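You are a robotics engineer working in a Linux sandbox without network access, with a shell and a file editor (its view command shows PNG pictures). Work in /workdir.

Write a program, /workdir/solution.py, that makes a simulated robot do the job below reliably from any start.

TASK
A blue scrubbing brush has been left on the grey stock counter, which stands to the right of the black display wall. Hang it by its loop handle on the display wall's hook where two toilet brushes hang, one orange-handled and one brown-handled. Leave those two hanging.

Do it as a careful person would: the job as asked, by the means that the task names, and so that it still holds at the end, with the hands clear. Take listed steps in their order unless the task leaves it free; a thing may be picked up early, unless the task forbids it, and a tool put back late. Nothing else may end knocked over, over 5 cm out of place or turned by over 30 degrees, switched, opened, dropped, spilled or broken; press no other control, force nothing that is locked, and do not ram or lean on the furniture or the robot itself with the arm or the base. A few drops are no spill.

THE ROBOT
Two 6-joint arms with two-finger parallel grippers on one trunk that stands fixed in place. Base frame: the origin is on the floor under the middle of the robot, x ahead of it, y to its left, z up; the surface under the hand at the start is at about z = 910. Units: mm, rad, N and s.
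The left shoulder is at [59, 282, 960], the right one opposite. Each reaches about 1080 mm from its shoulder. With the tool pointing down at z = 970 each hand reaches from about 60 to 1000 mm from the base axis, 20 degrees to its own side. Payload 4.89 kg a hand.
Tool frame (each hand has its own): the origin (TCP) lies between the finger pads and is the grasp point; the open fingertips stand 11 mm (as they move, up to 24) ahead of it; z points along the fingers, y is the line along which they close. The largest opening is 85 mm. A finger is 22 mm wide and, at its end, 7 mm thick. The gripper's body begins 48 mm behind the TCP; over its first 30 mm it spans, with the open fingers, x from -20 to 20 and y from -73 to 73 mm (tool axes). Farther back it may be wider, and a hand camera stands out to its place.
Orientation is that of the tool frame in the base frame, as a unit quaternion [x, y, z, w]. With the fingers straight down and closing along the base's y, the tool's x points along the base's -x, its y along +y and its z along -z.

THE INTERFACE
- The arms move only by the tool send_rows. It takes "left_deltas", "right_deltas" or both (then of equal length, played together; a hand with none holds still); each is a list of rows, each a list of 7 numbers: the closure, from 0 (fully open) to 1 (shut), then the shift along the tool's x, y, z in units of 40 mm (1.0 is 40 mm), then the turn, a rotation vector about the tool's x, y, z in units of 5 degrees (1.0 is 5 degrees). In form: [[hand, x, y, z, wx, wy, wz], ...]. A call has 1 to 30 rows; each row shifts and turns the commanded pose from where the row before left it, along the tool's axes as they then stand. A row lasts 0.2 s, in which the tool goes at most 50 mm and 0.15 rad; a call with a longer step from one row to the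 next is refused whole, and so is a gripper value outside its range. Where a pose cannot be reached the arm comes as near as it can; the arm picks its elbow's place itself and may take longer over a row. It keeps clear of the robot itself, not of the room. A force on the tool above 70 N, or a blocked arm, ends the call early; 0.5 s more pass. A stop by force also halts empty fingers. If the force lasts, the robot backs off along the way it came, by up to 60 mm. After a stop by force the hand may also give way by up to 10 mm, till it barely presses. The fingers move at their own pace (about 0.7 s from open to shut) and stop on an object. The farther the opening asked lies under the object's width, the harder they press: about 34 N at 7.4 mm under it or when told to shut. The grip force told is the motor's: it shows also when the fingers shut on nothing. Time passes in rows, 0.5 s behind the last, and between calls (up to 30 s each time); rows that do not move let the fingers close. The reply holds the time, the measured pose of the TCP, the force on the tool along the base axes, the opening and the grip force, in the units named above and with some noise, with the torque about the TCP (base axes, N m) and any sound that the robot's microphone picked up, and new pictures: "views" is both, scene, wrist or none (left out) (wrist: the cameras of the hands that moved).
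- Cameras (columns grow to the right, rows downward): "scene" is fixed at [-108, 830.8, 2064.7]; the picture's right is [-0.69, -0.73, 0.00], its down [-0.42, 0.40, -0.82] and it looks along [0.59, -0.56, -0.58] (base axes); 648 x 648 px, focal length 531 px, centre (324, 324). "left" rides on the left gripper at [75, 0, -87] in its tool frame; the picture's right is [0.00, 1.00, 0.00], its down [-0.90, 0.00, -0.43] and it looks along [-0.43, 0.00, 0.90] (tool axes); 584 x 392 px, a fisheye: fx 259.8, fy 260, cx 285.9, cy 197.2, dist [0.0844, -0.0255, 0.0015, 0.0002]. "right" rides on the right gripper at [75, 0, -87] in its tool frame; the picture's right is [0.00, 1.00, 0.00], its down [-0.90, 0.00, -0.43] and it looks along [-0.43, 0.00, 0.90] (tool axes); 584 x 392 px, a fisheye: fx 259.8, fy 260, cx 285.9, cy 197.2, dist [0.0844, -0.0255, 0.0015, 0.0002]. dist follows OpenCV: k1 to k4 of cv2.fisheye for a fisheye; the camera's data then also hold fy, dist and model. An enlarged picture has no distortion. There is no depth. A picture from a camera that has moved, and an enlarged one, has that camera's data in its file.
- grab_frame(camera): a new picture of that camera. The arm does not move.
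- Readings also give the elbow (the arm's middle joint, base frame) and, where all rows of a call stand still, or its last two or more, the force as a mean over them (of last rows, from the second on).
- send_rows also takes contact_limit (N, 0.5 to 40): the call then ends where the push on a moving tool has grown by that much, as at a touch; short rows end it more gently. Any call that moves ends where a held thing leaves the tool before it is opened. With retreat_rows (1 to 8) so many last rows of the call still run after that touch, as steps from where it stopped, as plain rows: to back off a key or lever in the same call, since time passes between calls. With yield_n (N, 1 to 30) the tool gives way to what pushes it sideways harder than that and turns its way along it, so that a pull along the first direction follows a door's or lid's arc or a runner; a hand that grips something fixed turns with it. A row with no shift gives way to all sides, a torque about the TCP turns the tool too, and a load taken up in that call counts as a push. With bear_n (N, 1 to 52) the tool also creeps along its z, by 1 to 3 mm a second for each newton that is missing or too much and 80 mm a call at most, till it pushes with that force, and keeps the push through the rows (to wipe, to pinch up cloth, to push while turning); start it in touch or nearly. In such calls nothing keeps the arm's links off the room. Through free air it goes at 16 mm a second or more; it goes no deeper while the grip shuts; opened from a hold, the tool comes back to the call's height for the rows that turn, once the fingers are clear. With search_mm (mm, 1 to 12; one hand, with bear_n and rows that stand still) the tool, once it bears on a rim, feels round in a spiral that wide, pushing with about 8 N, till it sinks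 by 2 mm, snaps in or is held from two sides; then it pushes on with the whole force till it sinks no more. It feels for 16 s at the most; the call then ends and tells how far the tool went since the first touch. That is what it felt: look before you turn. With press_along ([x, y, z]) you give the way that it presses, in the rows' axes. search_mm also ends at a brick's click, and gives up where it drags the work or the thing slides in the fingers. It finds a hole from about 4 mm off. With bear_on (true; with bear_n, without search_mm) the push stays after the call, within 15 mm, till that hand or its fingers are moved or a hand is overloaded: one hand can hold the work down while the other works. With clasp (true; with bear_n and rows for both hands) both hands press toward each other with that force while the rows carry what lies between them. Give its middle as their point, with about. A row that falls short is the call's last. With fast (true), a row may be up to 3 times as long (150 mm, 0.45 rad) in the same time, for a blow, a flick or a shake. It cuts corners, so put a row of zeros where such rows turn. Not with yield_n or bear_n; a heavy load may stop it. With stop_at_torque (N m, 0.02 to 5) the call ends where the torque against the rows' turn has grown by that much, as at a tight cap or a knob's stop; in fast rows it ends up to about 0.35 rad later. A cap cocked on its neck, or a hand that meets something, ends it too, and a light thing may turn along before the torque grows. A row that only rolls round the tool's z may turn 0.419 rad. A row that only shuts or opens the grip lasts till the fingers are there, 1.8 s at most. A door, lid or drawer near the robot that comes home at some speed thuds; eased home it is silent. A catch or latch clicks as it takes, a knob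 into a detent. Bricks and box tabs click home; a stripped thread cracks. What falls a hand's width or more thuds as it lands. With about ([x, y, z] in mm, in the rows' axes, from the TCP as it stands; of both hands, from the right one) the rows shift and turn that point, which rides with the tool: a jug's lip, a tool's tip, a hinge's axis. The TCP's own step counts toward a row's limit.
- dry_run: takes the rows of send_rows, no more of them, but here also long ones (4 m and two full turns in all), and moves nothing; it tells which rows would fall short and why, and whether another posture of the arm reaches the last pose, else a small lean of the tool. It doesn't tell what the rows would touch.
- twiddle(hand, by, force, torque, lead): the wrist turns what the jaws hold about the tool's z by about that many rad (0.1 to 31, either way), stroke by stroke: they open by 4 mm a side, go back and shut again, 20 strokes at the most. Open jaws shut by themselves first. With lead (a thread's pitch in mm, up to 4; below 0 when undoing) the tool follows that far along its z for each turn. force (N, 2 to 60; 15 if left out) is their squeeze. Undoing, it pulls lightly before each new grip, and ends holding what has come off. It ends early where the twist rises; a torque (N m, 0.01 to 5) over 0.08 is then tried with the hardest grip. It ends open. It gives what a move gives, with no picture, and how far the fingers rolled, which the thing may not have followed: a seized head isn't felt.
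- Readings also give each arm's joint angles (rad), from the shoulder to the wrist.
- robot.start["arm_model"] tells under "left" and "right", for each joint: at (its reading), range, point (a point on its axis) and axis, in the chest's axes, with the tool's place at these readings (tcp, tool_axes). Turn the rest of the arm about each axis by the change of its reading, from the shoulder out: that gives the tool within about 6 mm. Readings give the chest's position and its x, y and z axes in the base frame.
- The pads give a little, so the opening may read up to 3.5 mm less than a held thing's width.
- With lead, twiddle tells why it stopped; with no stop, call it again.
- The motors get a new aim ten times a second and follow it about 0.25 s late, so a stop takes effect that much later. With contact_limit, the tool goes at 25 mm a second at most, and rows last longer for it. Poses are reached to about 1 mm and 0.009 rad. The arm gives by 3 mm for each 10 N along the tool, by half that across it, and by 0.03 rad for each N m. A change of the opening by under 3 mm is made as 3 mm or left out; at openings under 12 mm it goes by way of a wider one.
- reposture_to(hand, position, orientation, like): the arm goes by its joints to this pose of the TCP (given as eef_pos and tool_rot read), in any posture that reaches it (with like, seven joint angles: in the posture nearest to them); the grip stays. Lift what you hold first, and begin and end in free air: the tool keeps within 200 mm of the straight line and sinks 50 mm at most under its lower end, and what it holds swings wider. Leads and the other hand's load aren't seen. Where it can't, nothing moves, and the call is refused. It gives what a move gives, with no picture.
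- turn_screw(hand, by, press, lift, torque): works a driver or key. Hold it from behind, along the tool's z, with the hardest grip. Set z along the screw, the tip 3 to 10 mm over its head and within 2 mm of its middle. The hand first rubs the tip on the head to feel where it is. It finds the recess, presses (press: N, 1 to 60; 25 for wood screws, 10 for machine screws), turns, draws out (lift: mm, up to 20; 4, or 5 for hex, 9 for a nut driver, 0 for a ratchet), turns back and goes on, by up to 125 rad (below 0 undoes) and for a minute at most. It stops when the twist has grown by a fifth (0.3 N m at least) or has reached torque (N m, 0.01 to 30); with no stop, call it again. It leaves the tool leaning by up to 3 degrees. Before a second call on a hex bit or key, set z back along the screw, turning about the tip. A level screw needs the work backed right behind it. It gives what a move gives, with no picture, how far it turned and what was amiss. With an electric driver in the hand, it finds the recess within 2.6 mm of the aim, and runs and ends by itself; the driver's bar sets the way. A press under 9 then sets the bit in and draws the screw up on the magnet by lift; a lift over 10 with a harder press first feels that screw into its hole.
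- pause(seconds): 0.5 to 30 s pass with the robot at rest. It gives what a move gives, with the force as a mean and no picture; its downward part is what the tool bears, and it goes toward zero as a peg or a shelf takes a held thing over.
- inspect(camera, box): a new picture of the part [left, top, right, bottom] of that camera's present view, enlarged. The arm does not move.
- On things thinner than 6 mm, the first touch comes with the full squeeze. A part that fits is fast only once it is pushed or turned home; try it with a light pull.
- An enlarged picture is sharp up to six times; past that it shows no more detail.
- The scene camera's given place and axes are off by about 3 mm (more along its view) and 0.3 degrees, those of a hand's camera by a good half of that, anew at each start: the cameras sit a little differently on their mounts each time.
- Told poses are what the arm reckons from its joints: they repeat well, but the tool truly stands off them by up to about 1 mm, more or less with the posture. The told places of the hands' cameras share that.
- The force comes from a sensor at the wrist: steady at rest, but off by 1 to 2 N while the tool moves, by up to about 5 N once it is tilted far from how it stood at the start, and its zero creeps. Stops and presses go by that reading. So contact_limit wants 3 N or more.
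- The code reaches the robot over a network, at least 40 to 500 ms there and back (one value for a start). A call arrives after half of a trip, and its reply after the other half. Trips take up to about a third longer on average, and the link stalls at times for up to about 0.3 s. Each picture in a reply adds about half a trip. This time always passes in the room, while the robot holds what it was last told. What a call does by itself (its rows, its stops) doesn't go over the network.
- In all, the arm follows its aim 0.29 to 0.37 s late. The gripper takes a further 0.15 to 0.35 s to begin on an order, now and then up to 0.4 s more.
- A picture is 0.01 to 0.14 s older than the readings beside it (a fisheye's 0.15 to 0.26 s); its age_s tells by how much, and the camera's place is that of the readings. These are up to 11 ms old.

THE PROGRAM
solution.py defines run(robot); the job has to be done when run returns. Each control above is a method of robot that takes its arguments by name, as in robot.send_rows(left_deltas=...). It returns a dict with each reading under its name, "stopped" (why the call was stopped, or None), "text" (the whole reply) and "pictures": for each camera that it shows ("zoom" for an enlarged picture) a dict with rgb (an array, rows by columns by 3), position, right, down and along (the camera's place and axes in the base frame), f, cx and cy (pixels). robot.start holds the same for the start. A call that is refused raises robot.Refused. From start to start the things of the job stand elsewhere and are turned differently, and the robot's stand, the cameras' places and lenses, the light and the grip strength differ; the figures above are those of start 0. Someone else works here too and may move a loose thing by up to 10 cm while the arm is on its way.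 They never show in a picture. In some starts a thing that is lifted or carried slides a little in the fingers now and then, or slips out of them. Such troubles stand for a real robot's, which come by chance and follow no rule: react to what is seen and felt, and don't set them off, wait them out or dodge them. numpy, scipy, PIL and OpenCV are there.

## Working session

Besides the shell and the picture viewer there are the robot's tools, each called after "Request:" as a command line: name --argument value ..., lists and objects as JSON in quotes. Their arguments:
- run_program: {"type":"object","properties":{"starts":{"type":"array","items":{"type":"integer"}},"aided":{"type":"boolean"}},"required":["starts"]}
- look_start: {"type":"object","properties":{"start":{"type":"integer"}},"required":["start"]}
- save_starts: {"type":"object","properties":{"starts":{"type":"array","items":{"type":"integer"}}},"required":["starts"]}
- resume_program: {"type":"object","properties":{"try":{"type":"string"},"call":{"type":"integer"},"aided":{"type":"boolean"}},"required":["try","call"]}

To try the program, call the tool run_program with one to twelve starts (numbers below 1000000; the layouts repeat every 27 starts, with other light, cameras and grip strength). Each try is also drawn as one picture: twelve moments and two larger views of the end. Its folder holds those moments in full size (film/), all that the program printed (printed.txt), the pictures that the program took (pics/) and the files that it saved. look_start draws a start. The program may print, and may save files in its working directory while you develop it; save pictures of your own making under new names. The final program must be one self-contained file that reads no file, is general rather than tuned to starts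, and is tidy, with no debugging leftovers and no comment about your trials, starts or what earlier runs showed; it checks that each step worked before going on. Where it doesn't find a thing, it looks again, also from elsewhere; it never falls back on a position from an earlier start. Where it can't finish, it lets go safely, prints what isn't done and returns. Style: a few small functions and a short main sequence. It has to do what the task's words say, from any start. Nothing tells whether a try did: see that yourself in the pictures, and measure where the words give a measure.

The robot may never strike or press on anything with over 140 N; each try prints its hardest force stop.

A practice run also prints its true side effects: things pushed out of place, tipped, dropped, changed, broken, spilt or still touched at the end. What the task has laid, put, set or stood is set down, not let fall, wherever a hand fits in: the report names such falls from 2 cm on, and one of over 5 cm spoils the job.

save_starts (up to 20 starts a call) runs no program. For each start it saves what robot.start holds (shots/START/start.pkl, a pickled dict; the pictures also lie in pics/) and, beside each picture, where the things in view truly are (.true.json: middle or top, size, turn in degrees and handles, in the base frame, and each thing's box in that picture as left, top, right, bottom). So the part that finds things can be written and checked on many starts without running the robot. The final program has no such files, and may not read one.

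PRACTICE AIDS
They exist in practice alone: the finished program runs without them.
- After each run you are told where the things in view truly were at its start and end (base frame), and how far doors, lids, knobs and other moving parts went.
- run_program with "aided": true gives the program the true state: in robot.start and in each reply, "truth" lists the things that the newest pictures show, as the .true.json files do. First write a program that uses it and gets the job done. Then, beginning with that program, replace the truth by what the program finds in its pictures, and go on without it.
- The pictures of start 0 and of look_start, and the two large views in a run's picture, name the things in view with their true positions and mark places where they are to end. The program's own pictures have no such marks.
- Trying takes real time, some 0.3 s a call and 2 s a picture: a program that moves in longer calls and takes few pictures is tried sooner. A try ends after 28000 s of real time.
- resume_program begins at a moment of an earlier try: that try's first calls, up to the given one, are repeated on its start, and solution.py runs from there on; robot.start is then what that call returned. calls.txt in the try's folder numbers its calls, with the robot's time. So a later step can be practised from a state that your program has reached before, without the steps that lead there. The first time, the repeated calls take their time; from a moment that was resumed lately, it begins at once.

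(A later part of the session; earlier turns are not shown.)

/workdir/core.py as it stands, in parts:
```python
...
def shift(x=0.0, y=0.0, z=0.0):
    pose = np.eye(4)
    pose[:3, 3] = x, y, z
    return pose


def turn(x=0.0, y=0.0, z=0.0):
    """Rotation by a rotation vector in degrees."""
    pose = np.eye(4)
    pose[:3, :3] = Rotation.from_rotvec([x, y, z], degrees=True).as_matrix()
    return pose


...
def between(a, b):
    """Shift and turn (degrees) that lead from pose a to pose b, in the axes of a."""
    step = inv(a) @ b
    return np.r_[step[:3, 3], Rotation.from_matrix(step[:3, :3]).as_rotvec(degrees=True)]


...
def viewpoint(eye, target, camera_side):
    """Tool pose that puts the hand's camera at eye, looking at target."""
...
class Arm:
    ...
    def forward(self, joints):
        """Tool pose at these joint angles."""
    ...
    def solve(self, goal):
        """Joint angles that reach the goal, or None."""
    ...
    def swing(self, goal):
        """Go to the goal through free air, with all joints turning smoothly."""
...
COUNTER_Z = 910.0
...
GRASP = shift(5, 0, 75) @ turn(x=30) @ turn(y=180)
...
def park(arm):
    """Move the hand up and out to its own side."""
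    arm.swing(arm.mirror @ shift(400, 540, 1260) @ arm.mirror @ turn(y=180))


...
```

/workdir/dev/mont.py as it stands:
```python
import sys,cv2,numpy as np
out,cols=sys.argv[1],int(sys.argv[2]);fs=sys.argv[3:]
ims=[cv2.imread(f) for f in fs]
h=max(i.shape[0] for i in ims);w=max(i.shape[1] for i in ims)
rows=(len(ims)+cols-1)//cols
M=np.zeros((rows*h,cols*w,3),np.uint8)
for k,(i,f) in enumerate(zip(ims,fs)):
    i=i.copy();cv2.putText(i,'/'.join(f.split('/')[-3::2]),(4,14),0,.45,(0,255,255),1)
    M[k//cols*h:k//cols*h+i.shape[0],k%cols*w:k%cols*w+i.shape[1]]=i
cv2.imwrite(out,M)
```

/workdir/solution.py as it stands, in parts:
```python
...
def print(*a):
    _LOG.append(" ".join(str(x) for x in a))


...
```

Request:
run_program --starts '[2,4,13,6,7,8,10,11]' --aided true

```text
start 2: the program ran to its end; ended at 213 s after 90 calls; force stops 0; side effects: none; picture: runs/009_start2/film.png
truly, at the start (base frame, mm): scrubbing brush middle [551.0, -286.0, 952.0], turned 38.0 degrees; brush hook top [657.0, 599.0, 1659.0], turned -90.0 degrees; rubber stamp middle [550.0, -430.0, 949.0], turned -90.0 degrees; tape dispenser middle [720.0, -250.0, 946.0], turned -96.0 degrees; light switch rocker middle [878.0, -150.0, 1243.0], turned to 7.0 degrees (shut -7.0, open 7.0); delivery card middle [380.0, -470.0, 911.0], turned -86.0 degrees; orange-handled curved toilet brush middle [680.0, 596.0, 1440.0], turned -90.0 degrees; ink pad middle [720.0, -470.0, 918.0], turned -90.0 degrees; brown-handled curved toilet brush middle [777.0, 597.0, 1440.0], turned -90.0 degrees
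truly, at the end (base frame, mm): scrubbing brush middle [573.0, 594.0, 1601.0], turned -90.0 degrees; brush hook top [657.0, 599.0, 1659.0], turned -90.0 degrees; brush ticket holder middle [531.0, 607.0, 1754.0], turned to 0.0 degrees (shut 0.0, open 80.0); orange-handled curved toilet brush middle [680.0, 596.0, 1440.0], turned -90.0 degrees; boxed squeegee middle [629.0, 753.0, 1755.0], turned -90.0 degrees; boxed squeegee middle [670.0, 755.0, 1755.0], turned -90.0 degrees; boxed squeegee middle [711.0, 756.0, 1755.0], turned -90.0 degrees; delivery card middle [380.0, -470.0, 911.0], turned -86.0 degrees; brown-handled curved toilet brush middle [777.0, 597.0, 1440.0], turned -90.0 degrees; rubber stamp middle [550.0, -430.0, 949.0], turned -90.0 degrees; boxed squeegee middle [752.0, 756.0, 1755.0], turned -90.0 degrees; boxed squeegee middle [792.0, 758.0, 1754.0], turned -90.0 degrees
truly, parts that move: light switch rocker turns from -7 (shut) to 7 (open) degrees: 7 at the start, 7 to 7 on the way, 7 at the end; brush ticket holder turns from 0 (shut) to 80 (open) degrees: 0 at the start, 0 to 0 on the way, 0 at the end; squeegee ticket holder turns from 0 (shut) to 120 (open) degrees: 0 at the start, 0 to 0 on the way, 0 at the end; stapler arm turns from 0 (shut) to 9 (open) degrees: -0 at the start, -0 to -0 on the way, -0 at the end; top stock counter drawer slides from 0 (shut) to 475 (open) mm: 0 at the start, 0 to 0 on the way, 0 at the end; second stock counter drawer slides from 0 (shut) to 475 (open) mm: 0 at the start, 0 to 0 on the way, 0 at the end; mop ticket holder turns from 0 (shut) to 120 (open) degrees: 0 at the start, 0 to 0 on the way, 0 at the end
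fit_hook 0.77 <[ 499.9  600.2 1655.4] [0. 0. 0.]>
Trouble: the brush is no longer where it was.
  #36 t=89.8 right n=10 [532.7, -222.1, 1034.6] F [-0.5, -0.2, -0.6] w 0.0 20.4 STOP stopped in row 5 (right hand): the held thing left the tool; the commanded pose is now the measured one 
Trouble: the brush did not come up.
  #56 t=141.8 right n=5 [471.3, -175.3, 1018.4] F [0.1, -0.8, 1.4] w 0.0 18.3 STOP stopped in row 5 (right hand): the held thing left the tool; the commanded pose is now the measured one 
set_down <[ 470.9 -177.7  909.9] [  0.   -0.1 -49.9]>
hangs True [70.7  0.4 -0.3]
hangs True [71.6  1.4 -0.7]
The scrubbing brush hangs on the hook.

start 4: the program ran to its end; ended at 271 s after 122 calls; force stops 0; side effects: none; picture: runs/009_start4/film.png
truly, at the start (base frame, mm): scrubbing brush middle [427.0, -218.0, 952.0], turned 11.0 degrees; brush hook top [607.0, 599.0, 1659.0], turned -90.0 degrees; rubber stamp middle [500.0, -430.0, 949.0], turned -90.0 degrees; light switch rocker middle [828.0, -150.0, 1243.0], turned to 7.0 degrees (shut -7.0, open 7.0); tape dispenser middle [670.0, -250.0, 946.0], turned -96.0 degrees; orange-handled curved toilet brush middle [630.0, 596.0, 1440.0], turned -90.0 degrees; ink pad middle [670.0, -470.0, 918.0], turned -90.0 degrees; delivery card middle [330.0, -470.0, 911.0], turned -86.0 degrees; brown-handled curved toilet brush middle [727.0, 597.0, 1440.0], turned -90.0 degrees
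truly, at the end (base frame, mm): scrubbing brush middle [416.0, -17.0, 936.0], turned 6.0 degrees; brush hook top [607.0, 599.0, 1659.0], turned -90.0 degrees; rubber stamp middle [500.0, -430.0, 949.0], turned -90.0 degrees; delivery card middle [330.0, -470.0, 911.0], turned -86.0 degrees; light switch rocker middle [828.0, -150.0, 1243.0], turned to 7.0 degrees (shut -7.0, open 7.0); tape dispenser middle [670.0, -250.0, 946.0], turned -96.0 degrees; measuring jug middle [640.0, -730.0, 982.0], turned 110.0 degrees; ink pad middle [670.0, -470.0, 918.0], turned -90.0 degrees; stapler arm middle [785.0, -31.0, 951.0], turned to -0.0 degrees (shut 0.0, open 9.0)
truly, parts that move: light switch rocker turns from -7 (shut) to 7 (open) degrees: 7 at the start, 7 to 7 on the way, 7 at the end; brush ticket holder turns from 0 (shut) to 80 (open) degrees: 0 at the start, 0 to 0 on the way, 0 at the end; squeegee ticket holder turns from 0 (shut) to 120 (open) degrees: 0 at the start, 0 to 0 on the way, 0 at the end; stapler arm turns from 0 (shut) to 9 (open) degrees: -0 at the start, -0 to -0 on the way, -0 at the end; top stock counter drawer slides from 0 (shut) to 475 (open) mm: 0 at the start, 0 to 0 on the way, 0 at the end; second stock counter drawer slides from 0 (shut) to 475 (open) mm: 0 at the start, 0 to 0 on the way, 0 at the end
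fit_hook 0.69 <[ 451.5  596.9 1657.5] [0. 0. 1.]>
set_down <[ 444.8 -115.1  909.9] [ -0.   0. -19.]>
  #40 t=107.5 left n=10 [448.8, -117.9, 1087.1] F [-0.3, 0.5, -0.6] w 0.0 19.6 STOP stopped in row 10 (left hand): the held thing left the tool; the commanded pose is now the measured one 
Trouble: the brush did not come up.
Trouble: a pose is out of the left arm's reach.
fit_hook 0.67 <[ 451.1  596.4 1657.3] [0. 0. 1.]>
Trouble: a pose is out of the left arm's reach.
fit_hook 0.68 <[ 451.9  596.5 1657.4] [0. 0. 1.]>
Trouble: the brush cannot be brought within reach.
Trouble: the brush cannot be brought within reach.
Trouble: a pose is out of the left arm's reach.
fit_hook 0.65 <[ 451.8  595.9 1657.2] [0. 0. 1.]>
Trouble: a pose is out of the left arm's reach.
Not done: the scrubbing brush is not hung up, as every attempt went wrong.

start 13: the program ran to its end; ended at 165 s after 71 calls; force stops 0; side effects: none; picture: runs/009_start13/film.png
truly, at the start (base frame, mm): scrubbing brush middle [395.0, -259.0, 952.0], turned 123.0 degrees; brush hook top [607.0, 599.0, 1659.0], turned -90.0 degrees; rubber stamp middle [500.0, -430.0, 949.0], turned -90.0 degrees; light switch rocker middle [828.0, -150.0, 1243.0], turned to 7.0 degrees (shut -7.0, open 7.0); tape dispenser middle [670.0, -250.0, 946.0], turned -96.0 degrees; orange-handled curved toilet brush middle [630.0, 596.0, 1440.0], turned -90.0 degrees; ink pad middle [670.0, -470.0, 918.0], turned -90.0 degrees; delivery card middle [330.0, -470.0, 911.0], turned -86.0 degrees; stapler arm middle [680.0, 25.0, 951.0], turned to -0.0 degrees (shut 0.0, open 9.0); brown-handled curved toilet brush middle [727.0, 597.0, 1440.0], turned -90.0 degrees; stapler middle [680.0, 26.0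, 926.0], turned -78.0 degrees
truly, at the end (base frame, mm): scrubbing brush middle [522.0, 594.0, 1601.0], turned -89.0 degrees; brush hook top [607.0, 599.0, 1659.0], turned -90.0 degrees; brush ticket holder middle [481.0, 607.0, 1754.0], turned to 0.0 degrees (shut 0.0, open 80.0); orange-handled curved toilet brush middle [630.0, 596.0, 1440.0], turned -90.0 degrees; boxed squeegee middle [579.0, 753.0, 1755.0], turned -90.0 degrees; boxed squeegee middle [620.0, 755.0, 1755.0], turned -90.0 degrees; boxed squeegee middle [661.0, 756.0, 1755.0], turned -90.0 degrees; rubber stamp middle [500.0, -430.0, 949.0], turned -90.0 degrees; brown-handled curved toilet brush middle [727.0, 597.0, 1440.0], turned -90.0 degrees; delivery card middle [330.0, -470.0, 911.0], turned -86.0 degrees; boxed squeegee middle [702.0, 756.0, 1755.0], turned -90.0 degrees; boxed squeegee middle [742.0, 758.0, 1754.0], turned -90.0 degrees; measuring jug middle [640.0, -730.0, 982.0], turned 110.0 degrees; ink pad middle [670.0, -470.0, 918.0], turned -90.0 degrees
truly, parts that move: light switch rocker turns from -7 (shut) to 7 (open) degrees: 7 at the start, 7 to 7 on the way, 7 at the end; stapler arm turns from 0 (shut) to 9 (open) degrees: -0 at the start, -0 to -0 on the way, -0 at the end; brush ticket holder turns from 0 (shut) to 80 (open) degrees: 0 at the start, 0 to 0 on the way, 0 at the end; squeegee ticket holder turns from 0 (shut) to 120 (open) degrees: 0 at the start, 0 to 0 on the way, 0 at the end; top stock counter drawer slides from 0 (shut) to 475 (open) mm: 0 at the start, 0 to 0 on the way, 0 at the end; second stock counter drawer slides from 0 (shut) to 475 (open) mm: 0 at the start, 0 to 0 on the way, 0 at the end; mop ticket holder turns from 0 (shut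) to 120 (open) degrees: 0 at the start, 0 to 0 on the way, 0 at the end
fit_hook 0.67 <[ 452.7  598.  1656.5] [0. 0. 0.]>
Trouble: the brush is no longer where it was.
set_down <[444.3 -71.1 909.5] [ 0.1  0.  94. ]>
hangs True [69.8  0.1  0.6]
hangs True [69.1  6.5 -1.3]
The scrubbing brush hangs on the hook.

start 6: the program ran to its end; ended at 98 s after 52 calls; force stops 0; side effects: none; picture: runs/009_start6/film.png
truly, at the start (base frame, mm): scrubbing brush middle [427.0, -40.0, 952.0], turned -37.0 degrees; brush hook top [607.0, 599.0, 1659.0], turned -90.0 degrees; rubber stamp middle [500.0, -430.0, 949.0], turned -90.0 degrees; light switch rocker middle [828.0, -150.0, 1243.0], turned to 7.0 degrees (shut -7.0, open 7.0); tape dispenser middle [670.0, -250.0, 946.0], turned -96.0 degrees; orange-handled curved toilet brush middle [630.0, 596.0, 1440.0], turned -90.0 degrees; ink pad middle [670.0, -470.0, 918.0], turned -90.0 degrees; delivery card middle [330.0, -470.0, 911.0], turned -86.0 degrees; brown-handled curved toilet brush middle [727.0, 597.0, 1440.0], turned -90.0 degrees
truly, at the end (base frame, mm): scrubbing brush middle [521.0, 594.0, 1601.0], turned -89.0 degrees; brush hook top [607.0, 599.0, 1659.0], turned -90.0 degrees; brush ticket holder middle [481.0, 607.0, 1754.0], turned to 0.0 degrees (shut 0.0, open 80.0); orange-handled curved toilet brush middle [630.0, 596.0, 1440.0], turned -90.0 degrees; boxed squeegee middle [579.0, 753.0, 1755.0], turned -90.0 degrees; boxed squeegee middle [620.0, 755.0, 1755.0], turned -90.0 degrees; boxed squeegee middle [661.0, 756.0, 1755.0], turned -90.0 degrees; rubber stamp middle [500.0, -430.0, 949.0], turned -90.0 degrees; brown-handled curved toilet brush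 middle [727.0, 597.0, 1440.0], turned -90.0 degrees; delivery card middle [330.0, -470.0, 911.0], turned -86.0 degrees; boxed squeegee middle [702.0, 756.0, 1755.0], turned -90.0 degrees; squeegee ticket holder middle [390.0, 754.0, 1910.0], turned to 0.0 degrees (shut 0.0, open 120.0); boxed squeegee middle [742.0, 758.0, 1754.0], turned -90.0 degrees; measuring jug middle [640.0, -730.0, 982.0], turned 110.0 degrees; ink pad middle [670.0, -470.0, 918.0], turned -90.0 degrees
truly, parts that move: light switch rocker turns from -7 (shut) to 7 (open) degrees: 7 at the start, 7 to 7 on the way, 7 at the end; brush ticket holder turns from 0 (shut) to 80 (open) degrees: 0 at the start, 0 to 0 on the way, 0 at the end; squeegee ticket holder turns from 0 (shut) to 120 (open) degrees: 0 at the start, 0 to 0 on the way, 0 at the end; stapler arm turns from 0 (shut) to 9 (open) degrees: -0 at the start, -0 to -0 on the way, -0 at the end; top stock counter drawer slides from 0 (shut) to 475 (open) mm: 0 at the start, 0 to 0 on the way, 0 at the end; second stock counter drawer slides from 0 (shut) to 475 (open) mm: 0 at the start, 0 to 0 on the way, 0 at the end; mop ticket holder turns from 0 (shut) to 120 (open) degrees: 0 at the start, 0 to 0 on the way, 0 at the end
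fit_hook 0.72 <[ 451.9  599.  1655.5] [0. 0. 0.]>
Trouble: the brush is no longer where it was.
hangs True [71.1  1.7  1.3]
hangs True [70.3  3.3 -0.2]
The scrubbing brush hangs on the hook.

start 7: the program ran to its end; ended at 78 s after 41 calls; force stops 0; side effects: none; picture: runs/009_start7/film.png
truly, at the start (base frame, mm): scrubbing brush middle [461.0, -93.0, 952.0], turned -27.0 degrees; brush hook top [657.0, 599.0, 1659.0], turned -90.0 degrees; rubber stamp middle [550.0, -430.0, 949.0], turned -90.0 degrees; tape dispenser middle [720.0, -250.0, 946.0], turned -96.0 degrees; light switch rocker middle [878.0, -150.0, 1243.0], turned to 7.0 degrees (shut -7.0, open 7.0); delivery card middle [380.0, -470.0, 911.0], turned -86.0 degrees; orange-handled curved toilet brush middle [680.0, 596.0, 1440.0], turned -90.0 degrees; ink pad middle [720.0, -470.0, 918.0], turned -90.0 degrees; brown-handled curved toilet brush middle [777.0, 597.0, 1440.0], turned -90.0 degrees
truly, at the end (base frame, mm): scrubbing brush middle [574.0, 594.0, 1601.0], turned -90.0 degrees; brush hook top [657.0, 599.0, 1659.0], turned -90.0 degrees; brush ticket holder middle [531.0, 607.0, 1754.0], turned to 0.0 degrees (shut 0.0, open 80.0); orange-handled curved toilet brush middle [680.0, 596.0, 1440.0], turned -90.0 degrees; boxed squeegee middle [629.0, 753.0, 1755.0], turned -90.0 degrees; boxed squeegee middle [670.0, 755.0, 1755.0], turned -90.0 degrees; boxed squeegee middle [711.0, 756.0, 1755.0], turned -90.0 degrees; delivery card middle [380.0, -470.0, 911.0], turned -86.0 degrees; brown-handled curved toilet brush middle [777.0, 597.0, 1440.0], turned -90.0 degrees; boxed squeegee middle [752.0, 756.0, 1755.0], turned -90.0 degrees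; rubber stamp middle [550.0, -430.0, 949.0], turned -90.0 degrees; squeegee ticket holder middle [440.0, 754.0, 1910.0], turned to 0.0 degrees (shut 0.0, open 120.0); boxed squeegee middle [792.0, 758.0, 1754.0], turned -90.0 degrees
truly, parts that move: light switch rocker turns from -7 (shut) to 7 (open) degrees: 7 at the start, 7 to 7 on the way, 7 at the end; brush ticket holder turns from 0 (shut) to 80 (open) degrees: 0 at the start, 0 to 0 on the way, 0 at the end; squeegee ticket holder turns from 0 (shut) to 120 (open) degrees: 0 at the start, 0 to 0 on the way, 0 at the end; stapler arm turns from 0 (shut) to 9 (open) degrees: -0 at the start, -0 to -0 on the way, -0 at the end; top stock counter drawer slides from 0 (shut) to 475 (open) mm: 0 at the start, 0 to 0 on the way, 0 at the end; second stock counter drawer slides from 0 (shut) to 475 (open) mm: 0 at the start, 0 to 0 on the way, 0 at the end; mop ticket holder turns from 0 (shut) to 120 (open) degrees: 0 at the start, 0 to 0 on the way, 0 at the end
fit_hook 0.66 <[ 501.4  598.7 1657.7] [0. 0. 0.]>
hangs True [70.   1.1  1. ]
hangs True [70.5  1.9  0.7]
The scrubbing brush hangs on the hook.

start 8: the program ran to its end; ended at 97 s after 41 calls; force stops 0; side effects: none; picture: runs/009_start8/film.png
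truly, at the start (base frame, mm): scrubbing brush middle [324.0, 26.0, 952.0], turned 12.0 degrees; brush hook top [607.0, 599.0, 1659.0], turned -90.0 degrees; rubber stamp middle [500.0, -430.0, 949.0], turned -90.0 degrees; light switch rocker middle [828.0, -150.0, 1243.0], turned to 7.0 degrees (shut -7.0, open 7.0); tape dispenser middle [670.0, -250.0, 946.0], turned -96.0 degrees; orange-handled curved toilet brush middle [630.0, 596.0, 1440.0], turned -90.0 degrees; ink pad middle [670.0, -470.0, 918.0], turned -90.0 degrees; stapler arm middle [643.0, -31.0, 951.0], turned to -0.0 degrees (shut 0.0, open 9.0); stapler middle [643.0, -30.0, 926.0], turned -78.0 degrees; delivery card middle [330.0, -470.0, 911.0], turned -86.0 degrees; brown-handled curved toilet brush middle [727.0, 597.0, 1440.0], turned -90.0 degrees
truly, at the end (base frame, mm): scrubbing brush middle [523.0, 594.0, 1601.0], turned -89.0 degrees; brush hook top [607.0, 599.0, 1659.0], turned -90.0 degrees; brush ticket holder middle [481.0, 607.0, 1754.0], turned to 0.0 degrees (shut 0.0, open 80.0); orange-handled curved toilet brush middle [630.0, 596.0, 1440.0], turned -90.0 degrees; boxed squeegee middle [579.0, 753.0, 1755.0], turned -90.0 degrees; boxed squeegee middle [620.0, 755.0, 1755.0], turned -90.0 degrees; boxed squeegee middle [661.0, 756.0, 1755.0], turned -90.0 degrees; rubber stamp middle [500.0, -430.0, 949.0], turned -90.0 degrees; brown-handled curved toilet brush middle [727.0, 597.0, 1440.0], turned -90.0 degrees; delivery card middle [330.0, -470.0, 911.0], turned -86.0 degrees; boxed squeegee middle [702.0, 756.0, 1755.0], turned -90.0 degrees; boxed squeegee middle [742.0, 758.0, 1754.0], turned -90.0 degrees; measuring jug middle [640.0, -730.0, 982.0], turned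 110.0 degrees; ink pad middle [670.0, -470.0, 918.0], turned -90.0 degrees
truly, parts that move: light switch rocker turns from -7 (shut) to 7 (open) degrees: 7 at the start, 7 to 7 on the way, 7 at the end; stapler arm turns from 0 (shut) to 9 (open) degrees: -0 at the start, -0 to -0 on the way, -0 at the end; brush ticket holder turns from 0 (shut) to 80 (open) degrees: 0 at the start, 0 to 0 on the way, 0 at the end; squeegee ticket holder turns from 0 (shut) to 120 (open) degrees: 0 at the start, 0 to 0 on the way, 0 at the end; top stock counter drawer slides from 0 (shut) to 475 (open) mm: 0 at the start, 0 to 0 on the way, 0 at the end; second stock counter drawer slides from 0 (shut) to 475 (open) mm: 0 at the start, 0 to 0 on the way, 0 at the end; mop ticket holder turns from 0 (shut) to 120 (open) degrees: 0 at the start, 0 to 0 on the way, 0 at the end
fit_hook 0.66 <[ 452.   598.6 1656.6] [0. 0. 0.]>
hangs True [70.1 -0.1  1.7]
hangs True [70.   4.   0.6]
The scrubbing brush hangs on the hook.

start 10: the program ran to its end; ended at 726 s after 369 calls; force stops 0; side effects: none; picture: runs/009_start10/film.png
truly, at the start (base frame, mm): scrubbing brush middle [345.0, -19.0, 952.0], turned -80.0 degrees; brush hook top [607.0, 599.0, 1659.0], turned -90.0 degrees; rubber stamp middle [500.0, -430.0, 949.0], turned -90.0 degrees; light switch rocker middle [828.0, -150.0, 1243.0], turned to 7.0 degrees (shut -7.0, open 7.0); tape dispenser middle [670.0, -250.0, 946.0], turned -96.0 degrees; orange-handled curved toilet brush middle [630.0, 596.0, 1440.0], turned -90.0 degrees; ink pad middle [670.0, -470.0, 918.0], turned -90.0 degrees; delivery card middle [330.0, -470.0, 911.0], turned -86.0 degrees; brown-handled curved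 toilet brush middle [727.0, 597.0, 1440.0], turned -90.0 degrees; stapler arm middle [717.0, -31.0, 951.0], turned to -0.0 degrees (shut 0.0, open 9.0); stapler middle [717.0, -30.0, 926.0], turned -78.0 degrees
truly, at the end (base frame, mm): scrubbing brush middle [286.0, -99.0, 952.0], turned -80.0 degrees; brush hook top [607.0, 599.0, 1659.0], turned -90.0 degrees; rubber stamp middle [500.0, -430.0, 949.0], turned -90.0 degrees; delivery card middle [330.0, -470.0, 911.0], turned -86.0 degrees; top stock counter drawer middle [468.0, -142.0, 779.0], slid to 0.0 (shut 0.0, open 475.0); measuring jug middle [640.0, -730.0, 982.0], turned 110.0 degrees; ink pad middle [670.0, -470.0, 918.0], turned -90.0 degrees; tape dispenser middle [670.0, -250.0, 946.0], turned -96.0 degrees
truly, parts that move: light switch rocker turns from -7 (shut) to 7 (open) degrees: 7 at the start, 7 to 7 on the way, 7 at the end; stapler arm turns from 0 (shut) to 9 (open) degrees: -0 at the start, -0 to -0 on the way, -0 at the end; brush ticket holder turns from 0 (shut) to 80 (open) degrees: 0 at the start, 0 to 0 on the way, 0 at the end; squeegee ticket holder turns from 0 (shut) to 120 (open) degrees: 0 at the start, 0 to 0 on the way, 0 at the end; top stock counter drawer slides from 0 (shut) to 475 (open) mm: 0 at the start, 0 to 0 on the way, 0 at the end; second stock counter drawer slides from 0 (shut) to 475 (open) mm: 0 at the start, 0 to 0 on the way, 0 at the end
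fit_hook 0.72 <[ 451.8  597.7 1657.2] [0. 0. 0.]>
Trouble: the brush is no longer where it was.
Trouble: the brush did not come up.
Trouble: the brush did not come up.
Trouble: the brush did not come up.
Trouble: the brush did not come up.
Trouble: the brush did not come up.
Trouble: the brush could not be picked up.
fit_hook 0.72 <[ 452.9  598.3 1657.7] [0. 0. 0.]>
Trouble: the brush did not come up.
Trouble: the brush did not come up.
Trouble: the brush did not come up.
Trouble: the brush did not come up.
Trouble: the brush did not come up.
Trouble: the brush did not come up.
Trouble: the brush could not be picked up.
fit_hook 0.78 <[ 452.7  598.3 1657.5] [0. 0. 0.]>
Trouble: the brush did not come up.
Trouble: the brush did not come up.
Trouble: the brush did not come up.
Trouble: the brush did not come up.
Trouble: the brush did not come up.
Trouble: the left arm did not get there: None.
Trouble: the brush could not be picked up.
fit_hook 0.72 <[ 453.2  598.9 1658. ] [0. 0. 0.]>
Trouble: the brush did not come up.
Trouble: the left arm did not get there: None.
Trouble: the brush did not come up.
Trouble: the brush did not come up.
Trouble: the left arm did not get there: None.
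Trouble: the left arm did not get there: None.
Trouble: the brush could not be picked up.
Not done: the scrubbing brush is not hung up, as every attempt went wrong.

start 11: the program ran to its end; ended at 144 s after 60 calls; force stops 0; side effects: none; picture: runs/009_start11/film.png
truly, at the start (base frame, mm): scrubbing brush middle [462.0, -142.0, 952.0], turned 27.0 degrees; brush hook top [607.0, 649.0, 1659.0], turned -90.0 degrees; rubber stamp middle [500.0, -380.0, 949.0], turned -90.0 degrees; tape dispenser middle [670.0, -200.0, 946.0], turned -96.0 degrees; light switch rocker middle [828.0, -100.0, 1243.0], turned to 7.0 degrees (shut -7.0, open 7.0); ink pad middle [670.0, -420.0, 918.0], turned -90.0 degrees; delivery card middle [330.0, -420.0, 911.0], turned -86.0 degrees; stapler arm middle [608.0, 19.0, 951.0], turned to -0.0 degrees (shut 0.0, open 9.0); orange-handled curved toilet brush middle [630.0, 646.0, 1440.0], turned -90.0 degrees; stapler middle [608.0, 20.0, 926.0], turned -78.0 degrees
truly, at the end (base frame, mm): scrubbing brush middle [521.0, 644.0, 1601.0], turned -90.0 degrees; brush hook top [607.0, 649.0, 1659.0], turned -90.0 degrees; brush ticket holder middle [481.0, 657.0, 1754.0], turned to 0.0 degrees (shut 0.0, open 80.0); orange-handled curved toilet brush middle [630.0, 646.0, 1440.0], turned -90.0 degrees; boxed squeegee middle [579.0, 803.0, 1755.0], turned -90.0 degrees; boxed squeegee middle [620.0, 805.0, 1755.0], turned -90.0 degrees; boxed squeegee middle [661.0, 806.0, 1755.0], turned -90.0 degrees; brown-handled curved toilet brush middle [727.0, 647.0, 1440.0], turned -90.0 degrees; boxed squeegee middle [702.0, 806.0, 1755.0], turned -90.0 degrees; rubber stamp middle [500.0, -380.0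, 949.0], turned -90.0 degrees; delivery card middle [330.0, -420.0, 911.0], turned -86.0 degrees; squeegee ticket holder middle [390.0, 804.0, 1910.0], turned to 0.0 degrees (shut 0.0, open 120.0); boxed squeegee middle [742.0, 808.0, 1754.0], turned -90.0 degrees; measuring jug middle [640.0, -680.0, 982.0], turned 110.0 degrees; ink pad middle [670.0, -420.0, 918.0], turned -90.0 degrees
truly, parts that move: light switch rocker turns from -7 (shut) to 7 (open) degrees: 7 at the start, 7 to 7 on the way, 7 at the end; stapler arm turns from 0 (shut) to 9 (open) degrees: -0 at the start, -0 to -0 on the way, -0 at the end; brush ticket holder turns from 0 (shut) to 80 (open) degrees: 0 at the start, 0 to 0 on the way, 0 at the end; squeegee ticket holder turns from 0 (shut) to 120 (open) degrees: 0 at the start, 0 to 0 on the way, 0 at the end; top stock counter drawer slides from 0 (shut) to 475 (open) mm: 0 at the start, 0 to 0 on the way, 0 at the end; second stock counter drawer slides from 0 (shut) to 475 (open) mm: 0 at the start, 0 to 0 on the way, 0 at the end; mop ticket holder turns from 0 (shut) to 120 (open) degrees: 0 at the start, 0 to 0 on the way, 0 at the end
fit_hook 0.74 <[ 451.   649.9 1656.1] [0. 0. 0.]>
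set_down <[ 425.6 -152.   909.8] [ -0.    0.  -33.2]>
hangs True [70.   1.3 -0.7]
hangs True [69.6  1.3 -1.1]
The scrubbing brush hangs on the hook.
```

```bash
cd /workdir && sed -n 10,60p runs/009_start10/log.txt | cut -c1-200; grep -n -B3 "did not get there" runs/009_start10/log.txt | cut -c1-200 | head -12
```

```text
fit_hook 0.72 <[ 451.8  597.7 1657.2] [0. 0. 0.]>
  #11 t=30.4 left n=30 [620.5, 0.9, 1319.0] F [-0.2, -0.7, 0.4] w 85.1 0.0  
  #12 t=34.2 left n=14 [465.0, -105.5, 1236.5] F [0.2, 0.0, 0.3] w 85.1 0.0  
  truth [345.0, -19.0, 952.0] -80.0 0 [[344.0, -9.0, 985.0]]
spot_brush 1.00 <[343.1 -20.  910.4] [  0.   -0.  -80.1]>
  #14 t=41.4 left n=20 [344.0, -25.1, 1094.9] F [-0.2, -0.9, 0.5] w 60.5 0.0  
  truth [345.0, -19.0, 952.0] -80.0 0 [[344.0, -9.0, 985.0]]
look_closely 1.00 <[344.7 -17.9 910.2] [  0.   -0.  -80.9]>
  #16 t=45.7 left n=4 [345.0, -22.4, 1030.9] F [-0.2, -0.8, 0.8] w 60.5 0.0  
  truth [286.0, -99.0, 952.0] -80.0 0 [[284.0, -90.0, 985.0]]
look_closely 0.00 <[344.7 -17.9 910.2] [  0.   -0.  -80.9]>
Trouble: the brush is no longer where it was.
  #18 t=47.7 left n=2 [345.0, -22.5, 1031.0] F [-0.3, -0.7, 0.8] w 60.5 0.0  
  #19 t=49.5 left n=4 [345.6, -22.0, 1094.6] F [-0.7, -0.2, 0.1] w 60.5 0.1  
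  #20 t=51.5 right n=2 [400.4, -539.8, 1259.5] F [0.0, -0.2, -0.3] w 60.1 0.0  
  #21 t=52.7 right n=1 [400.4, -539.8, 1259.5] F [0.0, -0.3, -0.4] w 60.1 0.1  
  #22 t=54.1 right n=2 [400.2, -540.1, 1260.5] F [0.0, -0.2, -0.7] w 60.5 0.2  
  #23 t=59.2 left n=20 [465.6, -104.9, 1235.8] F [-0.1, -0.1, -0.2] w 60.5 0.0  
  truth [286.0, -99.0, 952.0] -80.0 0 [[284.0, -90.0, 985.0]]
spot_brush 0.98 <[ 283.6 -100.4  909.9] [ -0.   -0.  -79.7]>
  #25 t=66.1 left n=20 [295.4, -110.3, 1101.2] F [-0.4, -0.8, 0.1] w 60.5 0.1  
  truth [286.0, -99.0, 952.0] -80.0 0 [[284.0, -90.0, 985.0]]
look_closely 1.00 <[285.1 -98.  909.6] [ -0.1  -0.  -80.6]>
  #27 t=68.0 left n=4 [295.4, -110.4, 1101.2] F [-0.2, -1.0, 0.5] w 60.5 0.0  
  truth [286.0, -99.0, 952.0] -80.0 0 [[284.0, -90.0, 985.0]]
look_closely 1.00 <[285.2 -98.  909.5] [ -0.1  -0.  -80.5]>
  #29 t=70.0 left n=6 [295.4, -110.3, 1101.2] F [-0.4, -1.0, 0.2] w 60.5 0.0  
  truth [286.0, -99.0, 952.0] -80.0 0 [[284.0, -90.0, 985.0]]
look_closely 1.00 <[285.2 -98.  909.3] [ -0.1  -0.  -80.5]>
  #31 t=73.0 left n=2 [295.4, -110.3, 1101.2] F [-0.3, -1.3, 0.0] w 0.0 16.5  
Trouble: the brush did not come up.
  #32 t=75.4 left n=2 [295.4, -110.4, 1101.2] F [-0.3, -1.0, 0.1] w 60.5 0.0  
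  #33 t=76.6 left n=1 [295.4, -110.3, 1101.2] F [-0.5, -1.3, 0.0] w 60.5 0.1  
  #34 t=78.0 right n=2 [399.5, -540.3, 1260.6] F [-0.2, 0.3, 0.3] w 60.5 0.0  
  #35 t=79.2 right n=1 [399.5, -540.3, 1260.6] F [0.0, 0.5, 0.3] w 60.5 0.0  
  #36 t=80.6 right n=2 [399.9, -539.3, 1259.8] F [0.3, 0.4, 0.0] w 60.5 0.0  
  #37 t=85.3 left n=18 [465.7, -104.5, 1236.4] F [0.1, 0.2, -0.2] w 60.1 0.0  
  truth [286.0, -99.0, 952.0] -80.0 0 [[284.0, -90.0, 985.0]]
spot_brush 0.98 <[ 283.5 -100.2  909.9] [ -0.   -0.  -79.6]>
  #39 t=92.1 left n=20 [294.7, -108.6, 1100.5] F [-0.3, -0.6, 0.4] w 60.1 0.0  
  truth [286.0, -99.0, 952.0] -80.0 0 [[284.0, -90.0, 985.0]]
look_closely 1.00 <[285.  -98.  909.9] [ -0.   -0.  -80.5]>
  #41 t=94.1 left n=4 [294.8, -108.6, 1100.6] F [-0.3, -1.1, 0.7] w 60.1 0.2  
  truth [286.0, -99.0, 952.0] -80.0 0 [[284.0, -90.0, 985.0]]
look_closely 1.00 <[284.9 -97.9 909.8] [ -0.1   0.  -80.4]>
  #43 t=96.0 left n=6 [294.8, -108.6, 1100.6] F [-0.1, -0.9, 0.5] w 60.1 0.0  
  truth [286.0, -99.0, 952.0] -80.0 0 [[284.0, -90.0, 985.0]]
look_closely 1.00 <[285.  -97.9 909.8] [ -0.1   0.  -80.4]>
  #45 t=98.8 left n=2 [294.8, -108.6, 1100.6] F [0.1, -0.5, 0.4] w 0.0 17.7  
Trouble: the brush did not come up.
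  #46 t=101.0 left n=2 [294.8, -108.6, 1100.6] F [-0.1, -0.7, 0.4] w 60.5 0.0  
364-  truth [286.0, -99.0, 952.0] -80.0 0 [[284.0, -90.0, 985.0]]
365-spot_brush 0.97 <[ 283.5 -100.5  909.8] [ -0.1   0.  -79.6]>
366-  #279 t=547.9 left n=20 [296.5, -111.6, 1102.1] F [0.1, -0.6, 0.7] w 60.1 0.1  
367:Trouble: the left arm did not get there: None.
--
409-  truth [286.0, -99.0, 952.0] -80.0 0 [[284.0, -90.0, 985.0]]
410-spot_brush 0.97 <[ 283.7 -100.5  909.8] [ -0.1   0.  -79.5]>
411-  #316 t=626.3 left n=20 [296.1, -111.9, 1102.8] F [0.2, -0.4, 0.2] w 59.6 0.1  
412:Trouble: the left arm did not get there: None.
--
457-  truth [286.0, -99.0, 952.0] -80.0 0 [[284.0, -90.0, 985.0]]
458-spot_brush 0.98 <[ 283.5 -100.2  909.7] [ -0.   -0.  -79.4]>
```

```bash
cd /workdir && grep -n -A22 "#38 " runs/009_start4/log.txt | cut -c1-200; echo; grep -n -A8 "#35 \|#54 " runs/009_start2/log.txt | cut -c1-200
```

```text
45:  #35 t=88.2 right n=2 [533.2, -221.9, 985.3] F [-0.4, -0.1, -0.2] w 25.6 25.0  
46-  #36 t=89.8 right n=10 [532.7, -222.1, 1034.6] F [-0.5, -0.2, -0.6] w 0.0 20.4 STOP stopped in row 5 (right hand): the held thing left the tool; the commanded pose is now the measured one 
47-Trouble: the brush did not come up.
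48-  #37 t=91.1 left n=2 [400.2, 539.9, 1260.4] F [0.3, -0.8, 0.6] w 60.5 0.0  
49-  #38 t=92.2 left n=1 [400.2, 539.9, 1260.5] F [0.2, -0.8, 0.7] w 60.5 0.0  
50-  #39 t=94.2 right n=2 [532.7, -222.1, 1034.7] F [-0.2, 0.1, -0.5] w 60.8 0.0  
51-  #40 t=95.9 right n=4 [532.7, -221.8, 1095.3] F [-0.3, -0.2, -0.6] w 60.8 0.2  
52-  #41 t=100.0 right n=16 [400.1, -540.6, 1259.1] F [-0.1, 0.3, 0.1] w 60.8 0.2  
53-  #42 t=106.6 left n=28 [466.1, -104.6, 1235.5] F [0.9, 0.0, 0.7] w 60.5 0.1  
```

```bash
cd /workdir && grep -n -A18 "#39 " runs/009_start4/log.txt | cut -c1-200; echo; grep -n -B6 -A8 "#56 " runs/009_start2/log.txt | cut -c1-200; sed -n 24,30p runs/009_start10/calls.txt | cut -c1-600; ls runs/009_start10 runs/009_start10/film; ls runs/009_start4/pics | grep png | tr '\n' ' '
```

```text
51:  #39 t=104.6 left n=2 [449.0, -118.2, 985.8] F [-0.7, 0.7, -0.6] w 25.7 23.4  
52-  #40 t=107.5 left n=10 [448.8, -117.9, 1087.1] F [-0.3, 0.5, -0.6] w 0.0 19.6 STOP stopped in row 10 (left hand): the held thing left the tool; the commanded pose is now the measured one 
53-Trouble: the brush did not come up.
54-  #41 t=109.5 left n=2 [448.9, -117.9, 1087.1] F [-0.7, 0.6, -0.8] w 60.5 0.0  
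55-  #42 t=110.8 left n=1 [448.9, -117.9, 1095.0] F [-0.9, 0.6, -0.9] w 60.5 0.2  
56-  #43 t=112.2 right n=2 [400.2, -539.4, 1259.9] F [0.2, 0.3, 0.3] w 60.0 0.1  
57-  #44 t=113.4 right n=1 [400.2, -539.4, 1259.9] F [0.2, 0.1, -0.2] w 60.0 0.0  
58-  #45 t=114.9 right n=2 [400.2, -539.4, 1259.9] F [0.2, 0.5, 0.1] w 60.0 0.0  
59-  #46 t=117.9 left n=10 [465.9, -104.6, 1235.9] F [-0.4, -0.1, -0.5] w 60.5 0.1  
60-  truth [416.0, -17.0, 936.0] 6.0 106 [[403.0, 14.0, 926.0]]
61-spot_brush 0.59 <[ 453.5 -797.9  910.1] [  -0.   -0. -176.]>
62-  truth [416.0, -17.0, 936.0] 6.0 106 [[403.0, 14.0, 926.0]]
63-spot_brush 0.46 <[ 593.4 -425.5  910. ] [  0.   -0.  -89.9]>
64-Trouble: a pose is out of the left arm's reach.
65-  #49 t=122.9 left n=2 [465.9, -104.3, 1235.7] F [-0.5, -0.3, -0.1] w 60.5 0.0  
66-  #50 t=124.1 left n=1 [465.8, -104.3, 1235.7] F [-0.6, -0.5, -0.1] w 60.5 0.0  
67-  #51 t=125.5 right n=2 [400.0, -540.3, 1259.7] F [0.2, 1.3, 0.3] w 60.0 0.1  
68-  #52 t=126.8 right n=1 [400.0, -540.3, 1259.7] F [0.5, 0.8, 0.2] w 60.0 0.0  
69-  #53 t=128.2 right n=2 [400.5, -539.6, 1259.7] F [0.6, 0.5, -0.1] w 59.5 0.1  

68-  #52 t=129.3 right n=2 [534.0, -223.7, 986.0] F [-0.5, 0.0, 0.7] w 25.6 25.4  
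69-  #53 t=132.2 right n=10 [534.1, -223.4, 1096.2] F [-0.4, -0.5, -1.6] w 25.6 24.8  
70-  truth [534.0, -222.0, 1062.0] 40.0 0 [[527.0, -228.0, 1095.0]]
71-look_closely 1.00 <[ 535.5 -224.4 1020.7] [-0.5  1.  39.7]>
72-check_grip [ 6.7  1.2  0.1 29.5 -0.7 -0.2] seat [ 494.4 -258.  1077.6]
73-  #55 t=137.6 right n=20 [470.4, -175.5, 1095.0] F [0.0, 0.2, -0.5] w 25.6 24.5  
74:  #56 t=141.8 right n=5 [471.3, -175.3, 1018.4] F [0.1, -0.8, 1.4] w 0.0 18.3 STOP stopped in row 5 (right hand): the held thing left the tool; the commanded pose is now the measured one 
75-  #57 t=143.1 right n=27 [471.2, -175.3, 1018.4] F [0.1, -0.4, 1.1] w 0.0 15.0 STOP stopped in row 3 (right hand): the force on the tool changed by as much as was asked; the commanded pose now lies
76-set_down <[ 470.9 -177.7  909.9] [  0.   -0.1 -49.9]>
77-  #58 t=145.2 right n=2 [471.2, -175.3, 1018.4] F [0.3, 0.0, 0.1] w 60.1 0.0  
78-  #59 t=146.9 right n=4 [471.4, -175.5, 1094.7] F [-0.6, -0.1, -0.2] w 60.1 0.0  
79-  #60 t=151.4 right n=18 [399.3, -540.4, 1259.4] F [0.3, 0.6, -0.3] w 60.1 0.0  
80-  #61 t=158.0 left n=28 [466.1, -104.1, 1234.6] F [0.8, -0.7, -0.2] w 60.5 0.0  
81-  truth [468.0, -171.0, 952.0] -50.0 0 [[462.0, -164.0, 985.0]]
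82-spot_brush 1.00 <[ 468.4 -174.7  910.4] [  0.   -0.  -49.6]>
24 59.5 s grab_frame
25 66.1 s send_rows
26 66.4 s grab_frame
27 68.0 s send_rows
28 68.4 s grab_frame
29 70.0 s send_rows
30 70.4 s grab_frame
runs/009_start10:
calls.txt
film
film.png
log.txt
pics
printed.txt
solution.py

runs/009_start10/film:
00_0s.png
01_41s.png
02_66s.png
03_105s.png
04_132s.png
05_172s.png
06_223s.png
07_285s.png
08_352s.png
09_496s.png
10_612s.png
11_726s.png
000_left.png 000_right.png 000_scene.png 005_left.png 008_left.png 009_zoom.png 011_left.png 012_zoom.png 016_left.png 017_left.png 022_right.png 025_right.png 027_right.png 031_right.png 043_left.png 046_left.png 048_left.png 051_left.png 062_left.png 063_scene.png 073_left.png 075_left.png 077_zoom.png 079_left.png 080_zoom.png 084_left.png 085_scene.png 094_left.png 096_left.png 097_zoom.png 100_left.png 101_zoom.png 105_left.png 106_left.png 114_left.png 115_left.png 123_left.png 124_scene.png 133_left.png 135_left.png 136_zoom.png 138_left.png 139_zoom.png 143_left.png 144_scene.png 
```

```bash
cd /workdir && python3 dev/mont.py /tmp/m.png 2 runs/009_start4/pics/062_left.png runs/009_start4/pics/063_scene.png runs/009_start10/film/02_66s.png runs/009_start10/pics/$(ls runs/009_start10/pics | grep left.png | sed -n 9p)
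```

```text
(no output)
```

View /tmp/m.png

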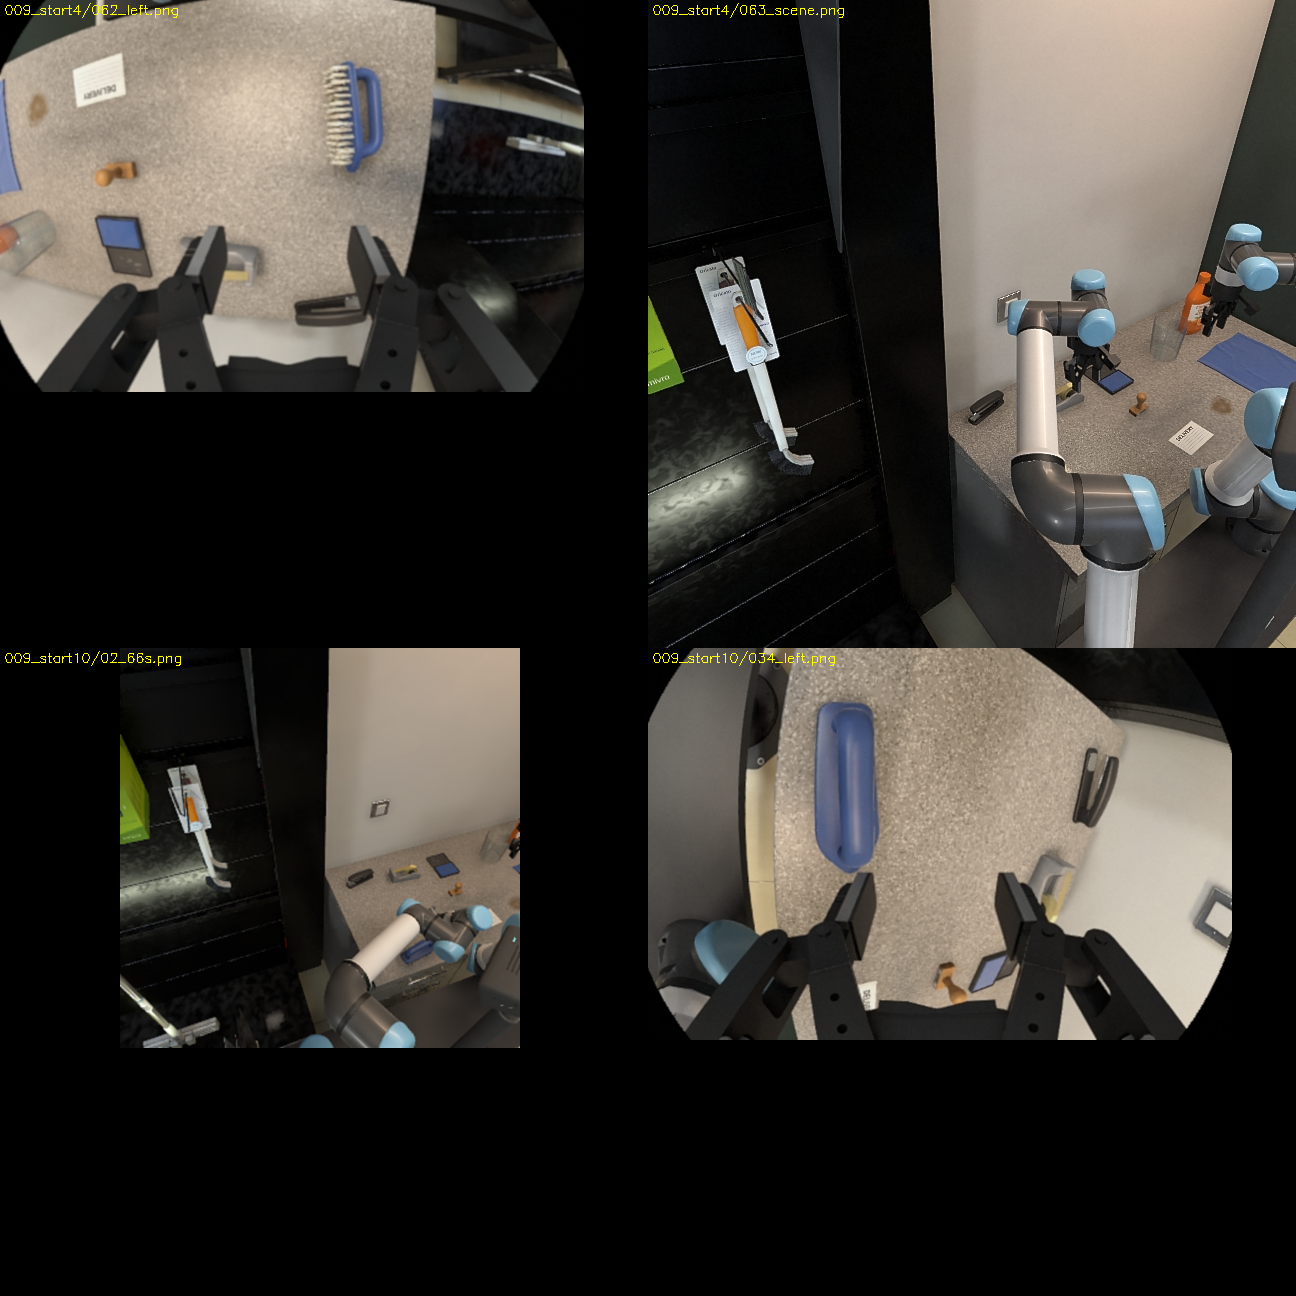

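```bash
cd /workdir && cat > dev/explore.py <<'E'

import json
def run(robot):
    L,R=Arm(robot,"left"),Arm(robot,"right")
    park(R)
    L.swing(viewpoint((400,-100,1330),(550,-120,COUNTER_Z),(-1,0,0)))
    rng=np.random.default_rng(1); out=[]
    def dry(arm,goal):
        end=arm.solve(goal)
        if end is None: return None
        path=[arm.forward(arm.joints+s*(end-arm.joints)) for s in np.linspace(0,1,9)[1:-1]]+[goal]
        rows=[[0.3,*(between(a,b)/[40,40,40,5,5,5]).tolist()] for a,b in zip([arm.pose]+path,path)]
        r=robot.dry_run(**{arm.side+"_deltas":rows})
        out.append(dict(goal=goal.tolist(),q=end.tolist(),text=r["text"],keys=list(r)))
        return r
    r=dry(L,shift(285,-98,910)@turn(z=-80)@GRASP); print({k:v for k,v in r.items() if k!='pictures'})
    r=dry(L,shift(385,-98,910)@turn(z=-80)@GRASP); print(r['text'])
    while len(out)<400:
        lean=rng.choice([0,30,30,30,70])
        dry(L,shift(rng.uniform(240,420),rng.uniform(-350,100),910+rng.choice([0,110]))@turn(z=rng.uniform(0,360))@shift(5,0,75)@turn(x=lean*rng.choice([1,-1]))@turn(y=180))
    json.dump(out,open("dry.json","w"))
E
cat core.py dev/explore.py > solution.py
```

```text
(no output)
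```

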